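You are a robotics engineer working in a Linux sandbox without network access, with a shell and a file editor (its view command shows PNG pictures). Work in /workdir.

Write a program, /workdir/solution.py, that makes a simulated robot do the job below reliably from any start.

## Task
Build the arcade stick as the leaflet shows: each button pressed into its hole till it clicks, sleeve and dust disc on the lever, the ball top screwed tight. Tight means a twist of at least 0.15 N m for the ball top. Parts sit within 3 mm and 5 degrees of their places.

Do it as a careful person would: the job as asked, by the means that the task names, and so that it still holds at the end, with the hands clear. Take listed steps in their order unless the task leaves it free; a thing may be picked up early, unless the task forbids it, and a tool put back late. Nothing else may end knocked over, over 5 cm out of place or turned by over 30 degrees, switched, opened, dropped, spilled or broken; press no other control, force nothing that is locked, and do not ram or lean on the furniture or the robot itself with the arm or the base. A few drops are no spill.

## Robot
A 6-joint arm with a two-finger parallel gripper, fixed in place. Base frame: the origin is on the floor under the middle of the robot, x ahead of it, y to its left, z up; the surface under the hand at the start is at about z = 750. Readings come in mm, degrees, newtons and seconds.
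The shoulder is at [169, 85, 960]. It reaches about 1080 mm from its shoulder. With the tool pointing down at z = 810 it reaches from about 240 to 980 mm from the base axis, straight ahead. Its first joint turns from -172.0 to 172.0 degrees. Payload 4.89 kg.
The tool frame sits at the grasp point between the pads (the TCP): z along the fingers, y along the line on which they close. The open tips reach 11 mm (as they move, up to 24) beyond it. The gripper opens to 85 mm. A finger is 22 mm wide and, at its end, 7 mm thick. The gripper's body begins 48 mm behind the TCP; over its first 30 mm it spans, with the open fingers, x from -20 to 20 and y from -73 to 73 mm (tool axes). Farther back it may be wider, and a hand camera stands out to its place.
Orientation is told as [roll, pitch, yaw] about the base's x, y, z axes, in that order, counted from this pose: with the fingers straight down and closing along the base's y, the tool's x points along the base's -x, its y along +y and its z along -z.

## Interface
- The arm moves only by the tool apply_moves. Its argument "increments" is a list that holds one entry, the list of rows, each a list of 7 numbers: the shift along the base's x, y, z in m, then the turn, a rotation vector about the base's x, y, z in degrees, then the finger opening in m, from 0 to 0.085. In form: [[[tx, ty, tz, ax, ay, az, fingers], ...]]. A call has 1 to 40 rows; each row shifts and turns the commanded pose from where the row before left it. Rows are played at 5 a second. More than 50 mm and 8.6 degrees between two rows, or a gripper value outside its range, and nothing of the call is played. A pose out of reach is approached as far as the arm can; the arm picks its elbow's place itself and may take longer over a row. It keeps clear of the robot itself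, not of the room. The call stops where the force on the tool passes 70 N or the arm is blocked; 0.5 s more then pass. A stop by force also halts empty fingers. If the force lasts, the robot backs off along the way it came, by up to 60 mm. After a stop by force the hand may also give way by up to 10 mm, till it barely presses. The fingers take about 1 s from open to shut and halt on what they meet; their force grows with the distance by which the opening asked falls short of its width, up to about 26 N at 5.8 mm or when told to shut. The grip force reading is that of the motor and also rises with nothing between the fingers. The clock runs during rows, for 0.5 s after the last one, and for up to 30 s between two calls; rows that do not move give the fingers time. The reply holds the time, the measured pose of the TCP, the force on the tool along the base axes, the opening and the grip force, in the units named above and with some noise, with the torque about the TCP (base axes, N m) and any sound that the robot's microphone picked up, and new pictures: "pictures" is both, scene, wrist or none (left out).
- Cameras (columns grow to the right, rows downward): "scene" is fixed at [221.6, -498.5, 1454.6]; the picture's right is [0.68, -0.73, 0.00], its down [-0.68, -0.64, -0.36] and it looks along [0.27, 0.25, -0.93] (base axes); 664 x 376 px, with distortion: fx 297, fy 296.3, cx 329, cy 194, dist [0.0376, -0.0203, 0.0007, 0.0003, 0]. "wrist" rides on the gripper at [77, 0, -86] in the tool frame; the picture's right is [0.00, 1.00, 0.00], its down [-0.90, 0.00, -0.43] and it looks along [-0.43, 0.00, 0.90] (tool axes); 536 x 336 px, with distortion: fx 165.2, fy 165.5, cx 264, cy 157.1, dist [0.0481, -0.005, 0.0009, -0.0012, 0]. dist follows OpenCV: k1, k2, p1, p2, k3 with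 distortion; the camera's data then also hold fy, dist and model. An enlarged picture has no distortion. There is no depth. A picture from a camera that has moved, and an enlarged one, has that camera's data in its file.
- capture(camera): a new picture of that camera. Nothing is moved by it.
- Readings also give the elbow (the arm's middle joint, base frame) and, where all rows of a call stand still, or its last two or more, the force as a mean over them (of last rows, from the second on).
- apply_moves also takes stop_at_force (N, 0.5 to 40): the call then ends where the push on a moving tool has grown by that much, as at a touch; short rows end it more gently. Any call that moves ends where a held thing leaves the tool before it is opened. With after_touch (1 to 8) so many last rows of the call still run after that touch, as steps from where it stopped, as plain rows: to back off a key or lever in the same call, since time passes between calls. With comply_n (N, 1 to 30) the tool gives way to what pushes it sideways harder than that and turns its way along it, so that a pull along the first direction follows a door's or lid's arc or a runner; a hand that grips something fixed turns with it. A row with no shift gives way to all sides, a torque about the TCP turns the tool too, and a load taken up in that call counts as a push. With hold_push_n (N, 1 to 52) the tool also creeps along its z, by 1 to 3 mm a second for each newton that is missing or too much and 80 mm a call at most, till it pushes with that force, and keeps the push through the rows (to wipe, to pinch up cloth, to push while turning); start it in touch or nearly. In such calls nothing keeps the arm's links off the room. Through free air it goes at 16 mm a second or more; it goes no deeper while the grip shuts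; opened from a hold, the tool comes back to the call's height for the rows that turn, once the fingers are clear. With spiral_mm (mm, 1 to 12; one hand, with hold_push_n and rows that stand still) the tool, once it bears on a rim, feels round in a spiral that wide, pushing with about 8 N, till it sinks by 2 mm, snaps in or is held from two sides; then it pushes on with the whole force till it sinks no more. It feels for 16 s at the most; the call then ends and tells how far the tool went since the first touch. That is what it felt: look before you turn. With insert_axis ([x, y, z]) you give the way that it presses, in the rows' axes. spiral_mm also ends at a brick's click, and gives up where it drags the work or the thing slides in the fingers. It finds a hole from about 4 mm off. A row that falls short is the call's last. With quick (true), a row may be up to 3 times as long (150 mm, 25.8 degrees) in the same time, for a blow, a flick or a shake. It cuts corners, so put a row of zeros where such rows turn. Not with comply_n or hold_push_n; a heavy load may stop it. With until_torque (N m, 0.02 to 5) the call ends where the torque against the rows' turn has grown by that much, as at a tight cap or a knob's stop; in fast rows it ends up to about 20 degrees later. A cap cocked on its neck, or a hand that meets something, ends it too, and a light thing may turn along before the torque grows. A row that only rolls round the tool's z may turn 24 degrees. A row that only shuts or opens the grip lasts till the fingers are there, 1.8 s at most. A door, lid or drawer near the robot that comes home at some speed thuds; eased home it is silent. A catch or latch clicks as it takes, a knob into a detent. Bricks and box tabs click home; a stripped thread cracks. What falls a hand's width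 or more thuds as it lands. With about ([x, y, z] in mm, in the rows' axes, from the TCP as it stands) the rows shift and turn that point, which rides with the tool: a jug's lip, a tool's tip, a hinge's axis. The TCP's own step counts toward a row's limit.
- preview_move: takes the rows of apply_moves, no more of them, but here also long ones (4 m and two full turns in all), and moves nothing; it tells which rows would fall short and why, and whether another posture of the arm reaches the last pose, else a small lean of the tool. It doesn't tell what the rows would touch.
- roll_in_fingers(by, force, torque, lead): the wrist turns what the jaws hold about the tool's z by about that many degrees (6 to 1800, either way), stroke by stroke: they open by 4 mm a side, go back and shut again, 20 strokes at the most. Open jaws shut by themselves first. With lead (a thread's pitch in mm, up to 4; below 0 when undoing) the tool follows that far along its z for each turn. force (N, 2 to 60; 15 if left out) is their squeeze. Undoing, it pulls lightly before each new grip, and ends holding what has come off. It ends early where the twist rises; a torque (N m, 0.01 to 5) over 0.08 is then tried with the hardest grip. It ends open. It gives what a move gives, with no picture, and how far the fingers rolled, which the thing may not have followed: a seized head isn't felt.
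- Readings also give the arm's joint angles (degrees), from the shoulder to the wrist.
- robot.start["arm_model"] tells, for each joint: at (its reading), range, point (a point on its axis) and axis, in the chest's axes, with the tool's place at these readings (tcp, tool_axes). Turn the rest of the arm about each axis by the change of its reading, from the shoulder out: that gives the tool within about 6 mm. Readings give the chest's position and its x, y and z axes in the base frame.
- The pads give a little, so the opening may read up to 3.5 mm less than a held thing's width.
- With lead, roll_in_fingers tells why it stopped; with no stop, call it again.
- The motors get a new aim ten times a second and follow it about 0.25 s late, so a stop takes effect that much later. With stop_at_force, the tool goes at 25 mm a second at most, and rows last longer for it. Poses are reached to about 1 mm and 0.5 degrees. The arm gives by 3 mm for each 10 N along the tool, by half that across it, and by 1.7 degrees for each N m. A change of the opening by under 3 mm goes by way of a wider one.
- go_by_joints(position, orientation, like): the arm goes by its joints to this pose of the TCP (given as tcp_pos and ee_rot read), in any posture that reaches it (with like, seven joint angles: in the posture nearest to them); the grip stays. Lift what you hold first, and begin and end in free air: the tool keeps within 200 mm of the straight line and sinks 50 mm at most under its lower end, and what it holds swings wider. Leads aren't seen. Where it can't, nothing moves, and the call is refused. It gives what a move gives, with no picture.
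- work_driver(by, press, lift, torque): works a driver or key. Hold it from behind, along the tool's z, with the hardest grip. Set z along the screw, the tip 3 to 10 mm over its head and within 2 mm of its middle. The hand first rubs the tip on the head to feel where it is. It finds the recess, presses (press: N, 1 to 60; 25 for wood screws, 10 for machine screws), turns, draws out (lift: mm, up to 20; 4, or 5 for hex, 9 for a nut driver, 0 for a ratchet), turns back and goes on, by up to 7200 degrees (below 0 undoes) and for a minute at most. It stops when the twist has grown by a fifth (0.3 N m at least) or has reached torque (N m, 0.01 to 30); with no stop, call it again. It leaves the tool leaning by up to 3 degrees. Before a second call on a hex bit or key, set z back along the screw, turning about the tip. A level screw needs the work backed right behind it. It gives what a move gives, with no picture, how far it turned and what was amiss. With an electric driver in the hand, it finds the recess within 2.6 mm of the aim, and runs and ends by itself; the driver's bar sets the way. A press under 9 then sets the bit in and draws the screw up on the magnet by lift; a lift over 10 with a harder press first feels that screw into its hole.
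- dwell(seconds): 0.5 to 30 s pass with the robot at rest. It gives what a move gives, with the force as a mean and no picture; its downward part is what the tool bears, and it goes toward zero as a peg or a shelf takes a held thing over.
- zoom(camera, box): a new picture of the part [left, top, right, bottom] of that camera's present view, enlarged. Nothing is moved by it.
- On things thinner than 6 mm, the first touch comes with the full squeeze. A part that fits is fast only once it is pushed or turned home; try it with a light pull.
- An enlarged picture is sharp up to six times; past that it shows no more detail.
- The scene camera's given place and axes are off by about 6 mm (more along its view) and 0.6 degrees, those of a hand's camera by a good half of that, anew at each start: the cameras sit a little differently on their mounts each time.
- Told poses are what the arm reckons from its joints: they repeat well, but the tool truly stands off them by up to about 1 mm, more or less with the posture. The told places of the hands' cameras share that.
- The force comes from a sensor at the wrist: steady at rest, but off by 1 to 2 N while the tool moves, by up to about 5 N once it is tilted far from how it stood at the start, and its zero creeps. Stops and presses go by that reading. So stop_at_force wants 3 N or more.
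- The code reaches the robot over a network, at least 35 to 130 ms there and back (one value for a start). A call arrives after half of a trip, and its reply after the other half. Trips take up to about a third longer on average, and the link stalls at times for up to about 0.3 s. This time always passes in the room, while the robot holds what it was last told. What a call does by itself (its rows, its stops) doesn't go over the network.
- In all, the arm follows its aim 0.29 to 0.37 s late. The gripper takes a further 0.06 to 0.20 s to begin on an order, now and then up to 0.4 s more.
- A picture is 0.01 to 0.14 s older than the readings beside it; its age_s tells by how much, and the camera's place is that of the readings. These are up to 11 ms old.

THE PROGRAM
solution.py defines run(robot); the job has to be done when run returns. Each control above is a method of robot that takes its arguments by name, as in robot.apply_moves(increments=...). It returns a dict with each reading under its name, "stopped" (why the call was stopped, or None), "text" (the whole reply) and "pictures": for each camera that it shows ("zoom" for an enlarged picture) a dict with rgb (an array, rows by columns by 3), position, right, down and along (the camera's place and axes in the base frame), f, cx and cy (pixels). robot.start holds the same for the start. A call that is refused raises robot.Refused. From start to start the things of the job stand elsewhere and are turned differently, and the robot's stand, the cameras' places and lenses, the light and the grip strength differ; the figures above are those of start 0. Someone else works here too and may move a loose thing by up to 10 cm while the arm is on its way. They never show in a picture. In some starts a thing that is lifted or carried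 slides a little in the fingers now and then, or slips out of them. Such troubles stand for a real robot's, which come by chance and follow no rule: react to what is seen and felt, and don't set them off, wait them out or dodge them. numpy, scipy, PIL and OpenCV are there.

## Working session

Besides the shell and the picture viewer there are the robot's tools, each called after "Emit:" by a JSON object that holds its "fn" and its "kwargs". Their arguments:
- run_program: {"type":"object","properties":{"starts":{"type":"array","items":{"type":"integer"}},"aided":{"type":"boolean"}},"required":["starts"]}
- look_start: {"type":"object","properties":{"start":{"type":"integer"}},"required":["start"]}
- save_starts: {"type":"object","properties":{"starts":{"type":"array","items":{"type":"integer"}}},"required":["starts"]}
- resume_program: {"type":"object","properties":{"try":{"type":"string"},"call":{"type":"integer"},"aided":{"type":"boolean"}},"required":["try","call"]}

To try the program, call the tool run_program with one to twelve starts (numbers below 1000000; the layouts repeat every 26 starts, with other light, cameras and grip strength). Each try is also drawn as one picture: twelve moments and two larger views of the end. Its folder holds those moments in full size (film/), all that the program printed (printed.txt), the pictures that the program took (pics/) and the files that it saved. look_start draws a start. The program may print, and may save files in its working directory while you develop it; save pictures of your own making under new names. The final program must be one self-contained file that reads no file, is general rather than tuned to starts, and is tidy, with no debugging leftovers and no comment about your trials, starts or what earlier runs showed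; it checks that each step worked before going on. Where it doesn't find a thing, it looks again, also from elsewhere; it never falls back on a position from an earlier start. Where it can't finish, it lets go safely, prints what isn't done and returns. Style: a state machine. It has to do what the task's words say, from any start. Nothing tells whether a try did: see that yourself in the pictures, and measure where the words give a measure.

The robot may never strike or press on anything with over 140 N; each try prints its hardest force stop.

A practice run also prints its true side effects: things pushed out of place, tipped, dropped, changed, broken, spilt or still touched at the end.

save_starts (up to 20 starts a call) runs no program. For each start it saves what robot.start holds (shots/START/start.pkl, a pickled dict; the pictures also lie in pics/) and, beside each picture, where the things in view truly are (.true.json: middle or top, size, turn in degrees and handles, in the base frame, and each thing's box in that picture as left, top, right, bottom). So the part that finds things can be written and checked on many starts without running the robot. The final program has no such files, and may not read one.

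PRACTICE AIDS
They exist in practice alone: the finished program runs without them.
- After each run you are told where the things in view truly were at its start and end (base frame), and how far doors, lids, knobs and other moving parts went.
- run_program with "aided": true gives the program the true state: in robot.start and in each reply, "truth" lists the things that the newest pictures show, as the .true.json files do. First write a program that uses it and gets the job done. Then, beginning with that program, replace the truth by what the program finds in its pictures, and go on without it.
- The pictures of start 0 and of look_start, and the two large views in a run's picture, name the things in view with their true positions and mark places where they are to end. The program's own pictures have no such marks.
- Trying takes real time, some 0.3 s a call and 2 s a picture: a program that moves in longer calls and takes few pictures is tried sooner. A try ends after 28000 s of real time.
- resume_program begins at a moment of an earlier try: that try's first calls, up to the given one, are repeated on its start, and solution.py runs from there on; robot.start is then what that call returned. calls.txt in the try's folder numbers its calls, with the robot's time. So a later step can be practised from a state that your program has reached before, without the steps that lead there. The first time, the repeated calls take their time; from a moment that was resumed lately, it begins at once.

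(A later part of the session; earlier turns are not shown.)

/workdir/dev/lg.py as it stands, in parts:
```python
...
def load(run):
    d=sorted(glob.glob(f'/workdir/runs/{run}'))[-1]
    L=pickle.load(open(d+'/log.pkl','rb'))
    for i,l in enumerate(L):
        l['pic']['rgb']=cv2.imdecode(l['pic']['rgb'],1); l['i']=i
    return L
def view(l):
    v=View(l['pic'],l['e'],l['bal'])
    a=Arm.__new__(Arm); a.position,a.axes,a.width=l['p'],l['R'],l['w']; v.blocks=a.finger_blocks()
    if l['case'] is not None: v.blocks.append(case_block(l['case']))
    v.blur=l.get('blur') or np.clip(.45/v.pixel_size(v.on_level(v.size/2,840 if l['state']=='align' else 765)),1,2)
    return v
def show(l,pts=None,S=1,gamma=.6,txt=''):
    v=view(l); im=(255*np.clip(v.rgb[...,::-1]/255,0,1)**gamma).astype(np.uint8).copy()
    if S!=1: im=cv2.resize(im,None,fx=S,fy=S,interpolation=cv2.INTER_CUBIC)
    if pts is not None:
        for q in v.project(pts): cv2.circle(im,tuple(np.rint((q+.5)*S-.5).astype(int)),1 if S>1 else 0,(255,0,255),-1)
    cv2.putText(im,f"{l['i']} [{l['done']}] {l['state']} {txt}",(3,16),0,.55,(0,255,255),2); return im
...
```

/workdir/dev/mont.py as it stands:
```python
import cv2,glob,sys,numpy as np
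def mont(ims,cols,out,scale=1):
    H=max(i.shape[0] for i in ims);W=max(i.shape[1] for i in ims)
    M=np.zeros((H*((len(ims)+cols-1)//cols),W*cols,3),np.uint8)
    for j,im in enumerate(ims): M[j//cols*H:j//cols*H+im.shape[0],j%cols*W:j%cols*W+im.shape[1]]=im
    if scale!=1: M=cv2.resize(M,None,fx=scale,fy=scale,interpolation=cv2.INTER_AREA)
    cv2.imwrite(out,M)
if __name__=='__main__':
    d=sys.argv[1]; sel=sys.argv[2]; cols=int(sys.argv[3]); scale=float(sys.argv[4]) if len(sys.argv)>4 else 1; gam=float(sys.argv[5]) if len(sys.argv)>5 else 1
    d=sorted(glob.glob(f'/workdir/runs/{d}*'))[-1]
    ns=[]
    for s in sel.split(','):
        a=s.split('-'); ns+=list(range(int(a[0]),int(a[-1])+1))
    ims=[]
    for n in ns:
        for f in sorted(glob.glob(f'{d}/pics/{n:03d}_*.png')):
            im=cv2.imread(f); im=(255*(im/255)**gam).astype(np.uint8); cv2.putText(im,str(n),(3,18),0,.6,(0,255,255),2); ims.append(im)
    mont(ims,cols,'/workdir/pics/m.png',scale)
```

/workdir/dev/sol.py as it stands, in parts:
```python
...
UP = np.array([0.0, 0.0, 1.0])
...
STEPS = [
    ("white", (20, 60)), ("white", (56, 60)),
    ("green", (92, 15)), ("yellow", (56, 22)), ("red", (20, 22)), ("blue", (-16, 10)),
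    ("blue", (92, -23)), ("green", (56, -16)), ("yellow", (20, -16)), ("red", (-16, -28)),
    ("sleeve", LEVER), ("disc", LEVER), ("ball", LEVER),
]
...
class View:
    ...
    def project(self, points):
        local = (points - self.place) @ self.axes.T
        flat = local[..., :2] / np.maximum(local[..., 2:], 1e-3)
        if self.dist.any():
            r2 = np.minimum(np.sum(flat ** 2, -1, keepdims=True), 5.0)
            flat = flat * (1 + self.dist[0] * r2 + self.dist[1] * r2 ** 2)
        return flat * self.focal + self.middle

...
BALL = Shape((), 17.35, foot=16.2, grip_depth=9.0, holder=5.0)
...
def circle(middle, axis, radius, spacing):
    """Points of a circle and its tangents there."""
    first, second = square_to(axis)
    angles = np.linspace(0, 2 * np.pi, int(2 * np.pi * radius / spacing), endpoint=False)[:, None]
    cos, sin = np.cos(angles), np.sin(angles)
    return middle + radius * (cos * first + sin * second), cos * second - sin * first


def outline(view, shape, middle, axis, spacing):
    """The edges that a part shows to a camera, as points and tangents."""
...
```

```bash
cd /workdir && awk '/^\[12\]/{f=1} f' runs/028_start122/printed.txt | grep -v "t0b0s\|fit_case\|^.12. grasp" | cut -c1-200 | head -120
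```

```text
[12] approach #383 t=710 pic=76
    grasp(c2.0 yaw-138lean-0 [ 0.   0.  13.8] w35)
    hold [ 0.1 -0.  14. ] up-lean 0 0.10000060923669538 w 34.4 
[12] set_down #391 t=728 pic=77
    at [ 481.5 -588.5  819.7] yaw-118lean0
[12] study_ball #398 t=749 pic=77
[12] approach #428 t=815 pic=83
    grasp(c0.0 yaw-66lean-0 [ 0.   0.  13.8] w35)
    hold [ 0.  -0.  13.1] up-lean -0 None w 34.4 
[12] align #437 t=837 pic=84
   FORCED DROP left the tool
   #438 appl p=[ 408.3 -531.6  886.2] w=0.0 F=[-0.1  0.7 -0.7] None ['thud']
[12] recover #438 t=843 pic=84
[12] check #441 t=848 pic=84
      fit_outline d=[-0.   0.4 -0.4] share=0.29
[12] search #444 t=851 pic=86
[12] approach #449 t=856 pic=89
      measure ball[ 564.1 -505.3  766. ]t113b41s0.67
[12] approach #453 t=867 pic=90
      measure ball[ 564.  -505.4  766. ]t113b41s0.61
    grasp(c48.5 yaw41lean15 [ 4.   0.  14.5] w35)
    hold [ 4.1  0.  14.7] up-lean 128 36.0 w 33.2 
[12] set_down #462 t=882 pic=91
   #467 appl p=[ 509.5 -614.   780.5] w=33.2 F=[-0.1  0.7  0.6] row 12: TOUCH 
    at [ 509.5 -613.8  825.2] yaw-59lean36
[12] study_ball #469 t=901 pic=91
      measure ball[ 512.3 -619.6  766.1]t92b-58s0.70
[12] approach #479 t=924 pic=93
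      measure ball[ 512.1 -619.4  766.2]t92b-58s0.96
    grasp(c11.0 yaw134lean22 [-1.9  0.  14.8] w35)
    hold [-2.  -0.  14.9] up-lean -70 -50.0 w 33.6 
[12] set_down #488 t=945 pic=94
   #492 appl p=[ 504.6 -625.8  779.6] w=33.6 F=[ 0.4  1.6 -1.2] row 11: TOUCH 
    at [ 504.3 -625.1  824.2] yaw-136lean-50
[12] study_ball #494 t=962 pic=94
      measure ball[ 531.  -600.5  766.2]t116b34s0.89
[12] approach #510 t=995 pic=97
      measure ball[ 531.9 -600.8  766. ]t116b34s0.84
    grasp(c26.3 yaw-176lean22 [-1.9  0.  14.8] w35)
    hold [-1.9 -0.  15. ] up-lean -97 -50.0 w 34.4 
[12] set_down #521 t=1019 pic=98
   #525 appl p=[ 504.3 -625.6  778.5] w=34.4 F=[ 0.5  1.6 -1.1] row 12: TOUCH 
    at [ 504.2 -625.3  822.8] yaw-136lean-50
[12] study_ball #527 t=1035 pic=98
[12] approach #552 t=1090 pic=103
      measure ball[ 511.9 -619.4  766. ]t48b78s0.69
    grasp(c0.1 yaw-102lean-0 [-3.5  0.  13.8] w35)
    hold [-3.4 -0.  14.1] up-lean -48 -47.51882956435696 w 34.0 
[12] set_down #561 t=1113 pic=104
   #565 appl p=[ 493.3 -596.2  777.7] w=34.0 F=[ 0.7  1.5 -1.2] row 12: TOUCH 
    at [ 493.5 -596.5  822.6] yaw-112lean-47
[12] study_ball #567 t=1128 pic=104
[12] approach #597 t=1195 pic=110
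    grasp(c0.0 yaw-66lean-0 [ 0.   0.  13.8] w35)
    hold [-0.1  0.  13.8] up-lean 0 None w 34.4 
[12] align #606 t=1217 pic=111
      find_held d=[-0.5 -0.4 -0.5] turn=0.0 share=0.56
    hold [-0.5 -0.4 13.3] up-lean 0 None w 34.4 [yaw-66lean0, 0.00]
[12] lower #609 t=1222 pic=113
   #611 appl p=[ 314.9 -459.4  859.6] w=34.4 F=[-0.5  0.2  0.8] row 8: TOUCH 
[12] screw #611 t=1226 pic=113
   #612 roll p=[ 314.9 -459.4  857.8] w=0.0 F=[-0.1  0.3  0.1] the grip shut on nothing 
[12] check #614 t=1252 pic=113
      fit_outline d=[-0.1 -0.1 -0.1] share=0.31
[12] search #617 t=1253 pic=115
[12] approach #635 t=1271 pic=125
    grasp(c0.0 yaw-66lean-0 [ 0.   0.  13.8] w35)
    hold [ 0.3 -0.  14.2] up-lean 0 0.10000243698389906 w 34.4 
[12] set_down #645 t=1291 pic=126
   #648 appl p=[ 481.7 -588.9  779.8] w=34.4 F=[-0.4  0.1  0.7] row 12: TOUCH 
    at [ 481.7 -588.9  824.7] yaw-66lean0
[12] study_ball #650 t=1304 pic=126
      measure ball[ 480.8 -588.4  766. ]t66b94s0.96
[12] approach #680 t=1371 pic=132
      measure ball[ 481.1 -587.9  765.8]t66b94s0.69
    grasp(c1.5 yaw-86lean15 [-2.4  0.  14.5] w35)
    hold [-2.6 -0.  15.1] up-lean -51 -50.0 w 34.4 
[12] set_down #696 t=1403 pic=133
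   #700 appl p=[ 493.6 -598.1  776.8] w=34.4 F=[ 1.   2.  -0.7] row 12: TOUCH 
    at [ 493.6 -598.3  822. ] yaw-106lean-50
[12] study_ball #702 t=1418 pic=133
[12] approach #732 t=1484 pic=139
    grasp(c0.0 yaw-66lean-0 [ 0.   0.  13.8] w35)
    hold [-0.5 -0.  13.1] up-lean 0 None w 34.4 
[12] align #743 t=1509 pic=140
      find_held d=[-0.2 -0.6 -0.6] turn=0.0 share=0.57
    hold [-0.7 -0.6 12.5] up-lean 0 None w 34.4 [yaw-66lean0, 0.00]
[12] lower #746 t=1514 pic=142
   #749 appl p=[ 314.5 -459.7  858.9] w=34.4 F=[-0.3  0.3  1.2] row 8: TOUCH 
[12] screw #749 t=1520 pic=142
   #750 roll p=[ 314.6 -459.3  857.9] w=0.0 F=[-0.2  1.1  0.5] the grip shut on nothing 
[12] check #752 t=1548 pic=142
      fit_outline d=[-0.1  0.5  0.6] share=0.26
[12] search #755 t=1549 pic=144
[12] approach #761 t=1555 pic=147
    grasp(c0.0 yaw-36lean-0 [ 0.   0.  13.8] w35)
    hold [-0.5 -0.  13.7] up-lean -0 -0.1000001523085939 w 34.0 
[12] set_down #770 t=1573 pic=148
   #773 appl p=[ 526.6 -649.   779.6] w=34.0 F=[-0.4  0.7  1.1] row 12: TOUCH 
    at [ 526.5 -648.8  824.5] yaw-36lean0
[12] study_ball #775 t=1588 pic=148
      measure ball[ 526.5 -649.4  766.1]t67b-69s0.89
[12] approach #785 t=1612 pic=150
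      measure ball[ 526.1 -649.7  765.9]t67b-69s0.56
    grasp(c3.1 yaw105lean15 [-2.4  0.  14.5] w35)
    hold [-2.3 -0.  14. ] up-lean -52 -50.0 w 34.4 
[12] set_down #794 t=1635 pic=151
   #798 appl p=[ 504.4 -623.5  778.1] w=34.4 F=[ 0.6  2.  -1.3] row 11: TOUCH 
    at [ 504.  -623.7  823.3] yaw-146lean-50
[12] study_ball #800 t=1656 pic=151
[12] approach #825 t=1710 pic=156
    grasp(c0.0 yaw-66lean-0 [ 0.   0.  13.8] w35)
    hold [-0.2 -0.  13.9] up-lean -0 None w 34.4 
[12] align #834 t=1732 pic=157
      find_held d=[-0.9 -0.5 -0.3] turn=-0.0 share=0.45
    hold [-0.2 -0.  13.9] up-lean -0 -0.0 w 34.4 [yaw-66lean0, 0.00]
[12] set_down #837 t=1738 pic=159
    at [ 481.1 -588.3  819.9] yaw-66lean0
[12] study_ball #842 t=1754 pic=159
[12] approach #872 t=1822 pic=165
```

```bash
cd /workdir && cat > /tmp/m4.py <<'EOF'
import sys; sys.path.insert(0,'/workdir/dev')
from lg import *
L=load('028_start122')
print([t for t in L[110]['truth'] if 'ball' in t['name']])
for n in (77,83,85,91,94,98,103,104,110,112,133,139,141,151,156,158,159,165,167):
    l=L[n]; t=[t for t in l['truth'] if 'ball' in t['name']]
    if t: print(n,l['state'],np.round(t[0]['centre'],1),t[0].get('tilt'), l['hold'] and (l['p']+l['R']@l['hold'][0]))
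mont([show(L[n]) for n in (108,110,112,139,141,158)],3,'/workdir/pics/m.png',.8)
EOF
python3 /tmp/m4.py; sed -n '610,614p' runs/028_start122/calls.txt; grep -B2 -A1 roll_in runs/028_start125/calls.txt
```

```text
[{'name': 'ball top', 'centre': [496.0, -590.0, 767.0], 'size': [35.0, 35.0, 33.0], 'yaw': -175.0, 'tilt': 0, 'foot_top_z': [750.0, 783.0]}]
77 study_ball [ 482. -586.  767.] 0 None
83 approach [ 482. -586.  767.] 0 None
85 check [ 564. -505.  766.] 115 None
91 study_ball [ 512. -619.  767.] 93 None
94 study_ball [ 531. -600.  766.] 115 None
98 study_ball [ 511. -618.  767.] 53 None
103 approach [ 511. -618.  767.] 53 None
104 study_ball [ 496. -590.  767.] 0 None
110 approach [ 496. -590.  767.] 0 None
112 align [ 313. -458.  877.] 0 [ 314.36 -460.58  871.85]
133 study_ball [ 496. -589.  767.] 0 None
139 approach [ 496. -589.  767.] 0 None
141 align [ 313. -457.  878.] 1 [ 314.69 -460.13  873.09]
151 study_ball [ 512. -620.  767.] 0 None
156 approach [ 512. -620.  767.] 0 None
158 align [ 314. -459.  877.] 0 [ 315.25 -461.7   871.82]
159 study_ball [ 480. -586.  767.] 0 None
165 approach [ 480. -586.  767.] 0 None
167 align [ 313. -458.  877.] 0 [ 313.9  -459.87  872.05]
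610 1223.8 s apply_moves
611 1226.2 s apply_moves
612 1248.1 s roll_in_fingers
613 1249.8 s apply_moves
614 1251.8 s apply_moves
527 958.2 s apply_moves
528 960.3 s apply_moves
529 1013.8 s roll_in_fingers
530 1069.9 s roll_in_fingers
531 1083.5 s roll_in_fingers
532 1085.1 s apply_moves
```

View /workdir/pics/m.png

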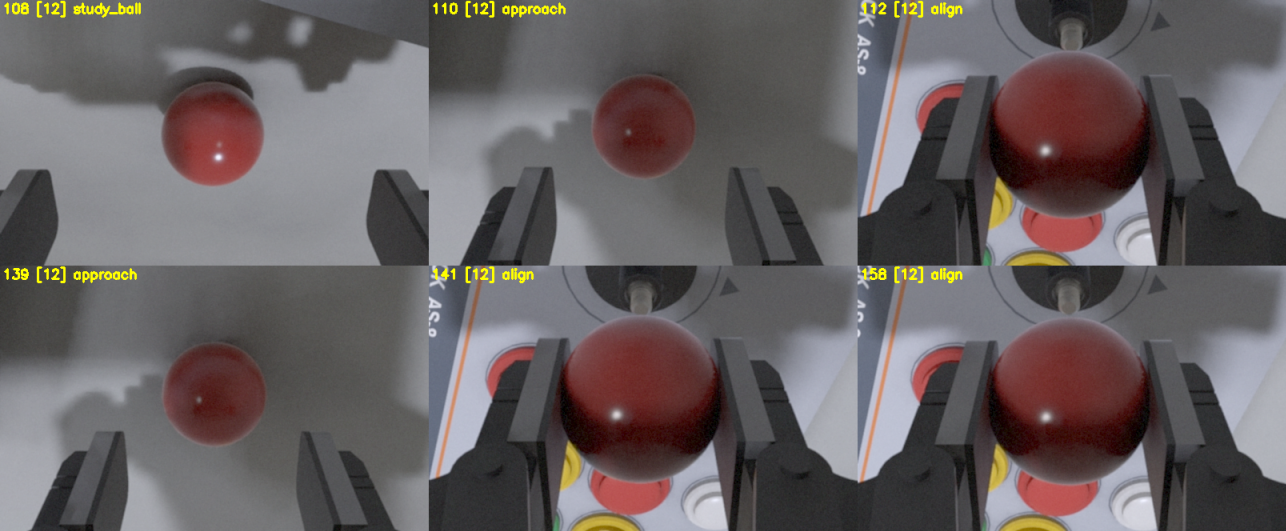

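```bash
cd /workdir && cat > /tmp/m5.py <<'EOF'
import sys; sys.path.insert(0,'/workdir/dev')
from lg import *
ims=[]
for run in sorted(glob.glob('/workdir/runs/028*')):
    L=load(run.split('/')[-1]); out=[]
    for l in L:
        if l['state']=='align' and l['height']==60:
            c=l['p']+l['R']@l['hold'][0]; k=STEPS[l['done']][0]
            t=[np.array(t['centre']) for t in l['truth'] if np.linalg.norm(np.array(t['centre'])-c)<25]
            if t and k=='ball':
                d=(t[0]-[0,0,.6]-c)@l['R']; out.append((l['i'],d.round(1).tolist(),round(l['w'],1)))
                if len(ims)<6 and ('122' in run and l['i'] in(112,141) or '108' in run or '116' in run or '111' in run):
                    v=view(l); im=show(l,outline(v,BALL,c,UP,2)[0],txt=run[-3:])
                    for q in v.project(outline(v,BALL,t[0]-[0,0,.6],UP,2)[0]): cv2.circle(im,tuple(np.rint(q).astype(int)),1,(0,255,0),-1)
                    ims.append(im)
    print(run[-3:],L[-1]['e'],out)
mont(ims,3,'/workdir/pics/m.png',.8)
EOF
python3 /tmp/m5.py; grep -n "^\[12\]" -A1 runs/028_start122/printed.txt | grep measure | head -3;  awk '/^\[12\]/{f=1} f' runs/028_start122/printed.txt | grep -A3 "approach #597\|approach #732\|approach #825"
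```

```text
106 [ 0.96 -1.86 -5.11 -0.28  0.19  0.19] []
108 [ 0.81 -2.03  0.66 -0.    0.14  0.47] [(113, [2.6, -0.0, -4.3], 34.5)]
111 [ 1.21  1.62  4.27 -0.    0.44 -0.25] [(108, [0.1, -0.1, -0.6], 34.0)]
114 [ 2.3   2.29 -4.78 -0.48 -0.03  0.01] [(326, [-0.8, 0.7, -0.4], 33.6), (328, [-0.2, 0.0, 0.0], 33.6), (339, [-0.7, -0.2, -0.2], 33.9)]
116 [ 0.9  -0.52  6.42  0.06 -0.01  0.08] [(102, [0.8, -0.0, -0.8], 34.0)]
119 [-1.1  -2.25  7.32 -0.28 -0.41 -0.1 ] [(172, [-0.5, -0.4, -0.3], 34.5)]
122 [-0.24  0.32 -3.14  0.21 -0.02  0.04] [(112, [2.9, -0.2, -4.5], 34.4), (141, [3.6, -0.3, -4.3], 34.4), (158, [3.0, -0.0, -4.6], 34.4), (167, [2.1, -0.1, -4.3], 34.4)]
125 [ 3.28  3.82 -6.31 -0.2   0.09 -0.05] [(101, [-0.1, 0.5, 0.0], 34.3)]
186-      measure ball[ 182.3 -793.   766.2]t0b0s0.65
193-      measure ball[ 483.2 -587.8  766.1]t0b0s0.85
200-      measure ball[ 483.7 -588.7  761.8]t0b0s0.86
[12] approach #597 t=1195 pic=110
      measure ball[ 497.2 -592.4  761.7]t0b0s0.88
    grasp(c0.0 yaw-66lean-0 [ 0.   0.  13.8] w35)
[12] grasp #602 t=1207 pic=111
--
[12] approach #732 t=1484 pic=139
      measure ball[ 497.5 -591.7  761.6]t0b0s0.94
    grasp(c0.0 yaw-66lean-0 [ 0.   0.  13.8] w35)
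[12] grasp #737 t=1497 pic=140
--
[12] approach #825 t=1710 pic=156
      measure ball[ 513.6 -622.7  761.6]t0b0s0.99
    grasp(c0.0 yaw-66lean-0 [ 0.   0.  13.8] w35)
[12] grasp #830 t=1723 pic=157
```

View /workdir/pics/m.png

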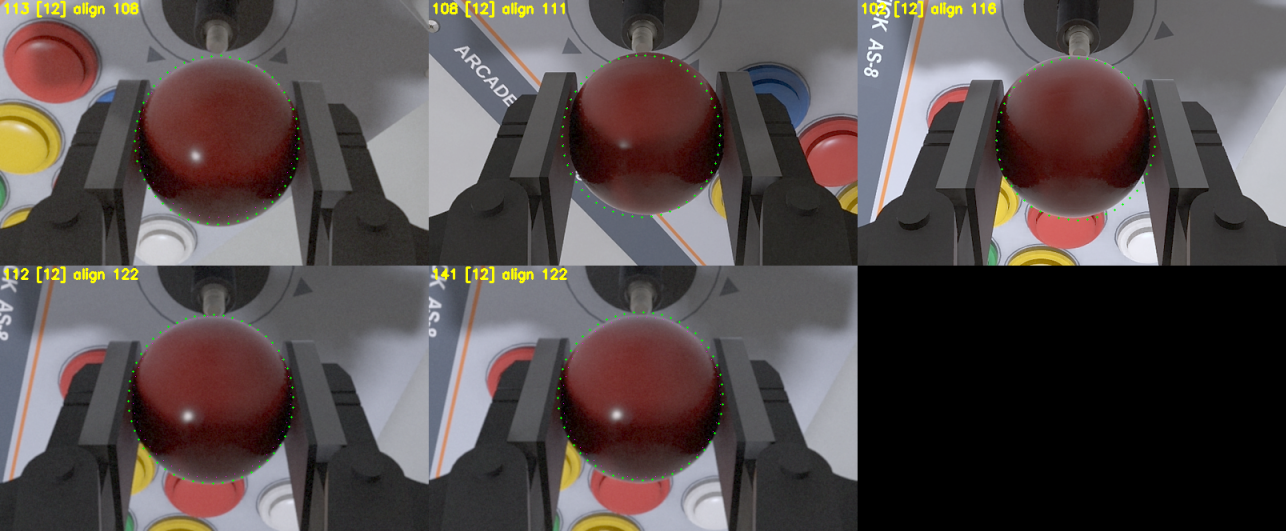

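```bash
cd /workdir && ls src dev && wc -l src/*.py && cat src/a_head.py src/b_arm.py src/c_view.py
```

```text
dev:
build.sh
cals.pkl
e1.py
e2.py
e3.py
e4.py
e5.py
lg.py
mkset.py
ml.py
mont.py
negpairs.pkl
p.py
res.sh
seq.py
set.pkl
sol.py
t1.py
t10.py
t11.py
t12.py
t2.py
t3.pkl
t3.py
t4.py
t5.pkl
t5.py
t6.py
t7.py
t8.pkl
t8.py
t9.py
t_cal.py
t_case.py
trace.py
vis0.py
x_disc.py
x_drop.py
x_lever.py
x_resume.py
x_s.py
xlib.py

src:
a_head.py
b_arm.py
c_view.py
d_case.py
e_parts.py
f_plan.py
g_job.py
   47 src/a_head.py
  205 src/b_arm.py
  110 src/c_view.py
  180 src/d_case.py
  340 src/e_parts.py
  284 src/f_plan.py
  601 src/g_job.py
 1767 total
"""Builds the arcade stick: buttons, lever sleeve, dust disc and ball top, in the leaflet's order.

Lengths are in mm, angles in degrees, forces in N; places are in the robot's base frame.
"""
import colorsys
from collections import Counter
from dataclasses import dataclass, replace
from enum import Enum, auto
from functools import cached_property

import cv2
import numpy as np
from scipy.ndimage import gaussian_filter1d, maximum_filter
from scipy.optimize import least_squares
from scipy.spatial import ConvexHull, KDTree
from scipy.spatial.transform import Rotation

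UP = np.array([0.0, 0.0, 1.0])
TABLE_Z = 750.0

# The case, in its own frame: x along it away from the lever, y towards the white buttons.
CASE_HALF = np.array([120.0, 80.0])
CASE_HEIGHT = 50.0
LEVER = np.array([-76.0, -4.0])
SHAFT_HEIGHT = 25.0
LEVER_HEIGHT = 34.0
LEVER_RING = 27.0
STRIPE_Y = -58.0
SEAT = 1.7
BUTTON_TOP = 7.5
BALL_SEAT = 41.2
UPRIGHT = 12.0
GAP = 12.0
HOVER = 45.0
TIGHT = 0.25
THREAD_PITCH = 1.0

# The leaflet's steps: which part goes where.
STEPS = [
    ("white", (20, 60)), ("white", (56, 60)),
    ("green", (92, 15)), ("yellow", (56, 22)), ("red", (20, 22)), ("blue", (-16, 10)),
    ("blue", (92, -23)), ("green", (56, -16)), ("yellow", (20, -16)), ("red", (-16, -28)),
    ("sleeve", LEVER), ("disc", LEVER), ("ball", LEVER),
]
HOLES = np.array([place for _, place in STEPS[:10]], float)
HOLE_RADII = np.array([12.0] * 2 + [15.0] * 8)


# ---------------------------------------------------------------- geometry

def unit(v):
    return v / np.maximum(np.linalg.norm(v, axis=-1, keepdims=True), 1e-9)


def turn(vector):
    """The rotation matrix of a rotation vector in degrees."""
    return Rotation.from_rotvec(vector, degrees=True).as_matrix()


def heading(angle):
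    a = np.radians(angle)
    return np.stack([np.cos(a), np.sin(a), np.zeros_like(a)], -1)


def bearing(v):
    return np.degrees(np.arctan2(v[..., 1], v[..., 0]))


def wrap(angle):
    return (angle + 180.0) % 360.0 - 180.0


def angle_between(a, b):
    return np.degrees(np.arccos(np.clip(np.sum(unit(a) * unit(b), -1), -1, 1)))


def swing(a, b):
    """The shortest rotation vector that takes direction a to direction b."""
    return unit(np.cross(a, b)) * angle_between(a, b)


def at_height(point, z):
    return np.array([point[0], point[1], z], float)


def box_points(xs, ys, zs):
    return np.stack(np.meshgrid(xs, ys, zs), -1).reshape(-1, 3)


FINGERS_DOWN = np.diag([-1.0, 1.0, -1.0])


def attitude(yaw, lean=0.0):
    """Tool axes at a yaw, the fingers leaning towards that yaw about their closing line."""
    return turn(UP * yaw) @ turn([0.0, -lean, 0.0]) @ FINGERS_DOWN


def attitudes(yaws, leans):
    return np.array([attitude(yaw, lean) for lean in leans for yaw in yaws])


def tilt_and_yaw(axes):
    tilt = swing(-UP, axes[:, 2])
    return tilt, bearing(-(turn(-tilt) @ axes)[:, 0])


# ---------------------------------------------------------------- the arm

def tip_length(opening):
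    """How far the finger tips reach beyond the TCP."""
    return float(np.interp(opening, [0, 14, 33, 48, 60, 72, 85], [23.8, 24.2, 23, 21.1, 18.7, 15.4, 10.8]))


class Interrupted(Exception):
    """A move through free air ended early, or what the fingers held has shifted or gone."""


class Arm:
    """Moves the tool along straight lines and keeps the latest readings."""

    STRETCH = 0.978
    ROLL_LIMIT = 170.0

    def __init__(self, robot):
        self.robot = robot
        self.note(robot.start)
        self.opening = min(self.width, 85.0)
        self.clamped = 0.0
        model = robot.start["arm_model"]
        point = np.array(model["point"]) + robot.start["chest position"]
        side = np.array(model["axis"][1])
        flat = point - np.outer((point - point[0]) @ side, side)
        self.shoulder = point[0]
        self.offset = (point[5] - point[0]) @ side
        self.span = np.linalg.norm(flat[3] - flat[1]) + np.linalg.norm(flat[4] - flat[3])
        self.wrist_link = np.linalg.norm(point[6, :2] - point[5, :2])
        self.hand_length = point[5, 2] - self.position[2]

    def note(self, reply):
        self.reply = reply
        self.position = np.array(reply["tcp_pos"], float)
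        self.axes = Rotation.from_euler("xyz", reply["ee_rot"], degrees=True).as_matrix() @ FINGERS_DOWN
        self.width = reply["grip_width"]
        self.stopped = reply["stopped"]
        self.short = "out of reach" in reply["text"]
        return reply

    def heard(self, *sounds):
        lines = [line for line in self.reply["text"].splitlines() if line.startswith("heard")]
        return any(sound in line for sound in sounds for line in lines)

    def posture(self, position, axes):
        """For tool poses: the share of its length that the arm is stretched to, and the last joint's angle."""
        x, z = axes[..., 0], axes[..., 2]
        wrist = position - self.hand_length * z - self.shoulder
        distance = np.maximum(np.linalg.norm(wrist[..., :2], axis=-1), self.offset + 1)
        swivel = bearing(wrist) - np.degrees(np.arcsin(self.offset / distance))
        link = unit(np.cross(z, heading(swivel + 90)))
        forearm_end = wrist - self.wrist_link * link
        stretch = np.hypot(np.sum(forearm_end * heading(swivel), -1), forearm_end[..., 2]) / self.span
        roll = np.degrees(np.arctan2(np.sum(np.cross(x, link) * z, -1), -np.sum(link * x, -1)))
        return stretch, roll

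    def reaches(self, position, axes):
        stretch, roll = self.posture(position, axes)
        return (stretch < self.STRETCH) & (stretch > 0.25) & (np.abs(roll) < self.ROLL_LIMIT)

    def outward(self, point):
        """The yaw at which the last joint stands in the middle of its range."""
        wrist = np.asarray(point)[:2] - self.shoulder[:2]
        return bearing(wrist) - np.degrees(np.arcsin(self.offset / max(np.linalg.norm(wrist), 200.0)))

    def _path(self, position, axes, step):
        (tilt0, yaw0), (tilt1, yaw1) = tilt_and_yaw(self.axes), tilt_and_yaw(axes)
        rolled = self.posture(position, axes)[1] - self.posture(self.position, self.axes)[1]
        expected = wrap(self.outward(position) - self.outward(self.position)) - rolled
        yawed = expected + wrap(yaw1 - yaw0 - expected)
        angle = np.hypot(yawed, np.linalg.norm(tilt1 - tilt0))
        count = int(np.ceil(max(np.linalg.norm(position - self.position) / step, angle / 7.0, 1)))
        paces = np.ones(count) if count < 4 else np.r_[0.35, 0.7, np.ones(count - 2), 0.7, 0.35]
        shares = np.r_[0, np.cumsum(paces)] / paces.sum()
        return [(self.position + s * (position - self.position),
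                 turn(tilt0 + s * (tilt1 - tilt0)) @ attitude(yaw0 + s * yawed)) for s in shares]

    def _play(self, rows, **options):
        """Plays rows of a shift and a turn; tells whether nothing stopped them."""
        rows = [np.r_[row[:3] / 1000, row[3:], self.opening / 1000].tolist() for row in np.array(rows, float)]
        for first in range(0, len(rows), 40):
            self.note(self.robot.apply_moves(increments=[rows[first:first + 40]], **options))
            if self.width < self.clamped - 2.5:
                self.clamped = 0.0
                raise Interrupted
            if self.stopped or self.short:
                break
        return not self.stopped

    def go(self, position=None, axes=None, opening=None, step=30.0, rest=0, **options):
        """Goes straight to a pose; tells whether nothing stopped it."""
        position = self.position if position is None else np.asarray(position, float)
        axes = self.axes if axes is None else axes
        if opening is not None:
            self.opening = float(opening)
        path = self._path(position, axes, step)
        rows = [np.r_[p1 - p0, Rotation.from_matrix(a1 @ a0.T).as_rotvec(degrees=True)]
                for (p0, a0), (p1, a1) in zip(path, path[1:])]
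        return self._play(rows + [np.zeros(6)] * rest, **options)

    def swing_towards(self, target):
        """Turns the whole arm a little towards a target; tells whether that was called for and went well."""
        angle = np.clip(wrap(bearing(target - self.shoulder) - bearing(self.position - self.shoulder)), -8, 8)
        position = self.shoulder + turn(UP * angle) @ (self.position - self.shoulder)
        return abs(angle) > 3 and self.go(position, turn(UP * angle) @ self.axes, stop_at_force=8.0) and not self.short

    def place_of(self, point):
        """Where a point that is given in tool axes is."""
        return self.position + self.axes @ point

    def finger_blocks(self):
        """The fingers as boxes (middle, axes, half sizes); the pads close a little over what they hold."""
        return [(self.place_of([0, side * (self.width / 2 + 4), tip_length(self.width) - 25]), self.axes,
                 np.array([11.0, 5.2, 25.0])) for side in (-1, 1)]

    def centre(self, point, target, tolerance=0.3):
        """Brings a point of the tool right over a target. The hand bobs meanwhile, or its joints would stick."""
        for _ in range(8):
            miss = at_height(target - self.place_of(point), 0)
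            if np.linalg.norm(miss) < tolerance:
                break
            self._play([np.r_[miss / 2 + 2 * UP, 0, 0, 0], np.r_[miss / 2 - 2 * UP, 0, 0, 0], np.zeros(6)])

    def feel(self, height, force, step):
        """Goes slowly straight down to a height; tells whether it touched something on the way."""
        return not self.go(at_height(self.position, height), step=step, stop_at_force=force)

    def spiral(self, width, force):
        """Feels round for the way down that a held part has just missed."""
        self._play(np.zeros((3, 6)), hold_push_n=force, spiral_mm=width, insert_axis=[0, 0, -1])

    def clamp(self, opening=0.0):
        """Closes the fingers on something, and from now on watches that they stay as wide."""
        self.clamped = 0.0
        self.go(opening=opening, rest=2 * bool(opening))
        self.clamped = self.width

    def release(self, opening):
        self.clamped = 0.0
        self.go(opening=opening)

    def roll(self, by, torque):
        """Turns what is between the fingers along its thread."""
        self.note(self.robot.roll_in_fingers(by=by, force=20, torque=torque, lead=np.sign(by) * THREAD_PITCH))
        self.opening, self.clamped = self.width, 0.0

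# ---------------------------------------------------------------- cameras

class View:
    """A picture and its camera. The mount error is a shift and a turn in the camera's own axes."""

    def __init__(self, picture, mount_error=np.zeros(6), balance=1.0):
        self.rgb = picture["rgb"].astype(np.float32) * balance
        self.size = np.array(self.rgb.shape[1::-1])
        self.focal = np.array([picture["f"], picture.get("fy", picture["f"])])
        self.middle = np.array([picture["cx"], picture["cy"]])
        self.dist = np.asarray(picture.get("dist", np.zeros(5)), float)
        self.told_place = np.asarray(picture["position"], float)
        self.told_axes = Rotation.from_matrix([picture["right"], picture["down"], picture["along"]]).as_matrix()
        self.correct(mount_error)
        self.blocks = []       # what is known to be in the way: (middle, axes, half sizes)
        self.blur = 1.0

    def correct(self, mount_error):
        self.place = self.told_place + mount_error[:3] @ self.told_axes
        self.axes = turn(mount_error[3:]) @ self.told_axes

    def project(self, points):
        local = (points - self.place) @ self.axes.T
        flat = local[..., :2] / np.maximum(local[..., 2:], 1e-3)
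        if self.dist.any():
            r2 = np.minimum(np.sum(flat ** 2, -1, keepdims=True), 5.0)
            flat = flat * (1 + self.dist[0] * r2 + self.dist[1] * r2 ** 2)
        return flat * self.focal + self.middle

    def rays(self, pixels):
        flat = seen = (pixels - self.middle) / self.focal
        for _ in range(5):
            r2 = np.sum(flat ** 2, -1, keepdims=True)
            flat = seen / (1 + self.dist[0] * r2 + self.dist[1] * r2 ** 2)
        return unit(np.concatenate([flat, np.ones_like(flat[..., :1])], -1) @ self.axes)

    def on_level(self, pixels, z):
        rays = self.rays(pixels)
        return self.place + rays * (z - self.place[2]) / np.minimum(rays[..., 2:], -0.05)

    def shows(self, pixels, margin=2):
        return np.all((pixels >= margin) & (pixels <= self.size - 1 - margin), -1)

    def pixel_size(self, point):
        return float((point - self.place) @ self.axes[2] / self.focal[0])

    def hides(self, points):
        hidden = np.zeros(len(points), bool)
        for middle, axes, half in self.blocks:
            start, way = (points - middle) @ axes, (self.place - points) @ axes + 1e-9
            ends = (np.array([-half, half])[:, None] - start) / way
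            hidden |= np.maximum(ends.min(0).max(1), 0) < ends.max(0).min(1)
        return hidden

    @cached_property
    def edge_field(self):
        """The direction of the edges at each pixel as a complex doubled angle; faint in mere shading or grain."""
        dy, dx = np.gradient(cv2.GaussianBlur(np.log(self.rgb + 12), (0, 0), self.blur), axis=(0, 1))
        power = (dx * dx + dy * dy).sum(2) + 1e-9
        slope = np.sqrt(power)
        shading = cv2.GaussianBlur(slope, (0, 0), 3 * self.blur)
        ridge = np.maximum(slope - 0.8 * shading, 0) ** 2
        return ((dx + 1j * dy) ** 2).sum(2) / power * ridge / (ridge + 2 * np.median(power) + (0.15 * shading) ** 2)


def sample(image, pixels):
    grid = np.clip(pixels, -1e4, 1e4).astype(np.float32)
    return cv2.remap(image, grid[..., 0], grid[..., 1], cv2.INTER_LINEAR, borderMode=cv2.BORDER_REPLICATE)


class Eye:
    """The hand camera."""

    def __init__(self, robot, arm):
        self.robot, self.arm = robot, arm
        self.picture = robot.start["pictures"]["wrist"]
        view = View(self.picture)
        self.place = (view.place - arm.position) @ arm.axes
        self.axes = view.axes @ arm.axes
        self.mount_error = np.zeros(6)
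        colours = view.rgb.reshape(-1, 3) + 1
        grey = np.median(colours[colours.min(1) > 0.6 * colours.max(1)], 0)
        self.balance = grey.mean() / grey

    def stand(self, target, axes, distance, off_axis=8.0):
        """Where the TCP has to be for the camera to see the target from a distance, clear of the fingers."""
        sight = np.array([-np.sin(np.radians(off_axis)), 0.0, np.cos(np.radians(off_axis))])
        return target - axes @ (self.place + distance * sight)

    def whole(self):
        """The camera's whole field as it stands now, with a stale picture."""
        right, down, along = self.axes @ self.arm.axes.T
        picture = dict(self.picture, position=self.arm.place_of(self.place), right=right, down=down, along=along)
        view = View(picture, self.mount_error)
        view.blocks = self.arm.finger_blocks()
        return view

    def look(self, target, height):
        """An enlarged picture round the target that is at least so many mm high."""
        whole = self.whole()
        half = whole.size / 2 * np.clip(height / whole.pixel_size(target) / whole.size[1], 1 / 6, 1)
        middle = np.clip(whole.project(target), half, whole.size - half)
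        reply = self.robot.zoom(camera="wrist", box=np.r_[middle - half, middle + half].tolist())
        view = View(reply["pictures"]["zoom"], self.mount_error, self.balance)
        view.blur = np.clip(0.45 / max(view.pixel_size(target), 0.1), 1.0, 2.0)
        view.blocks = whole.blocks
        return view
```

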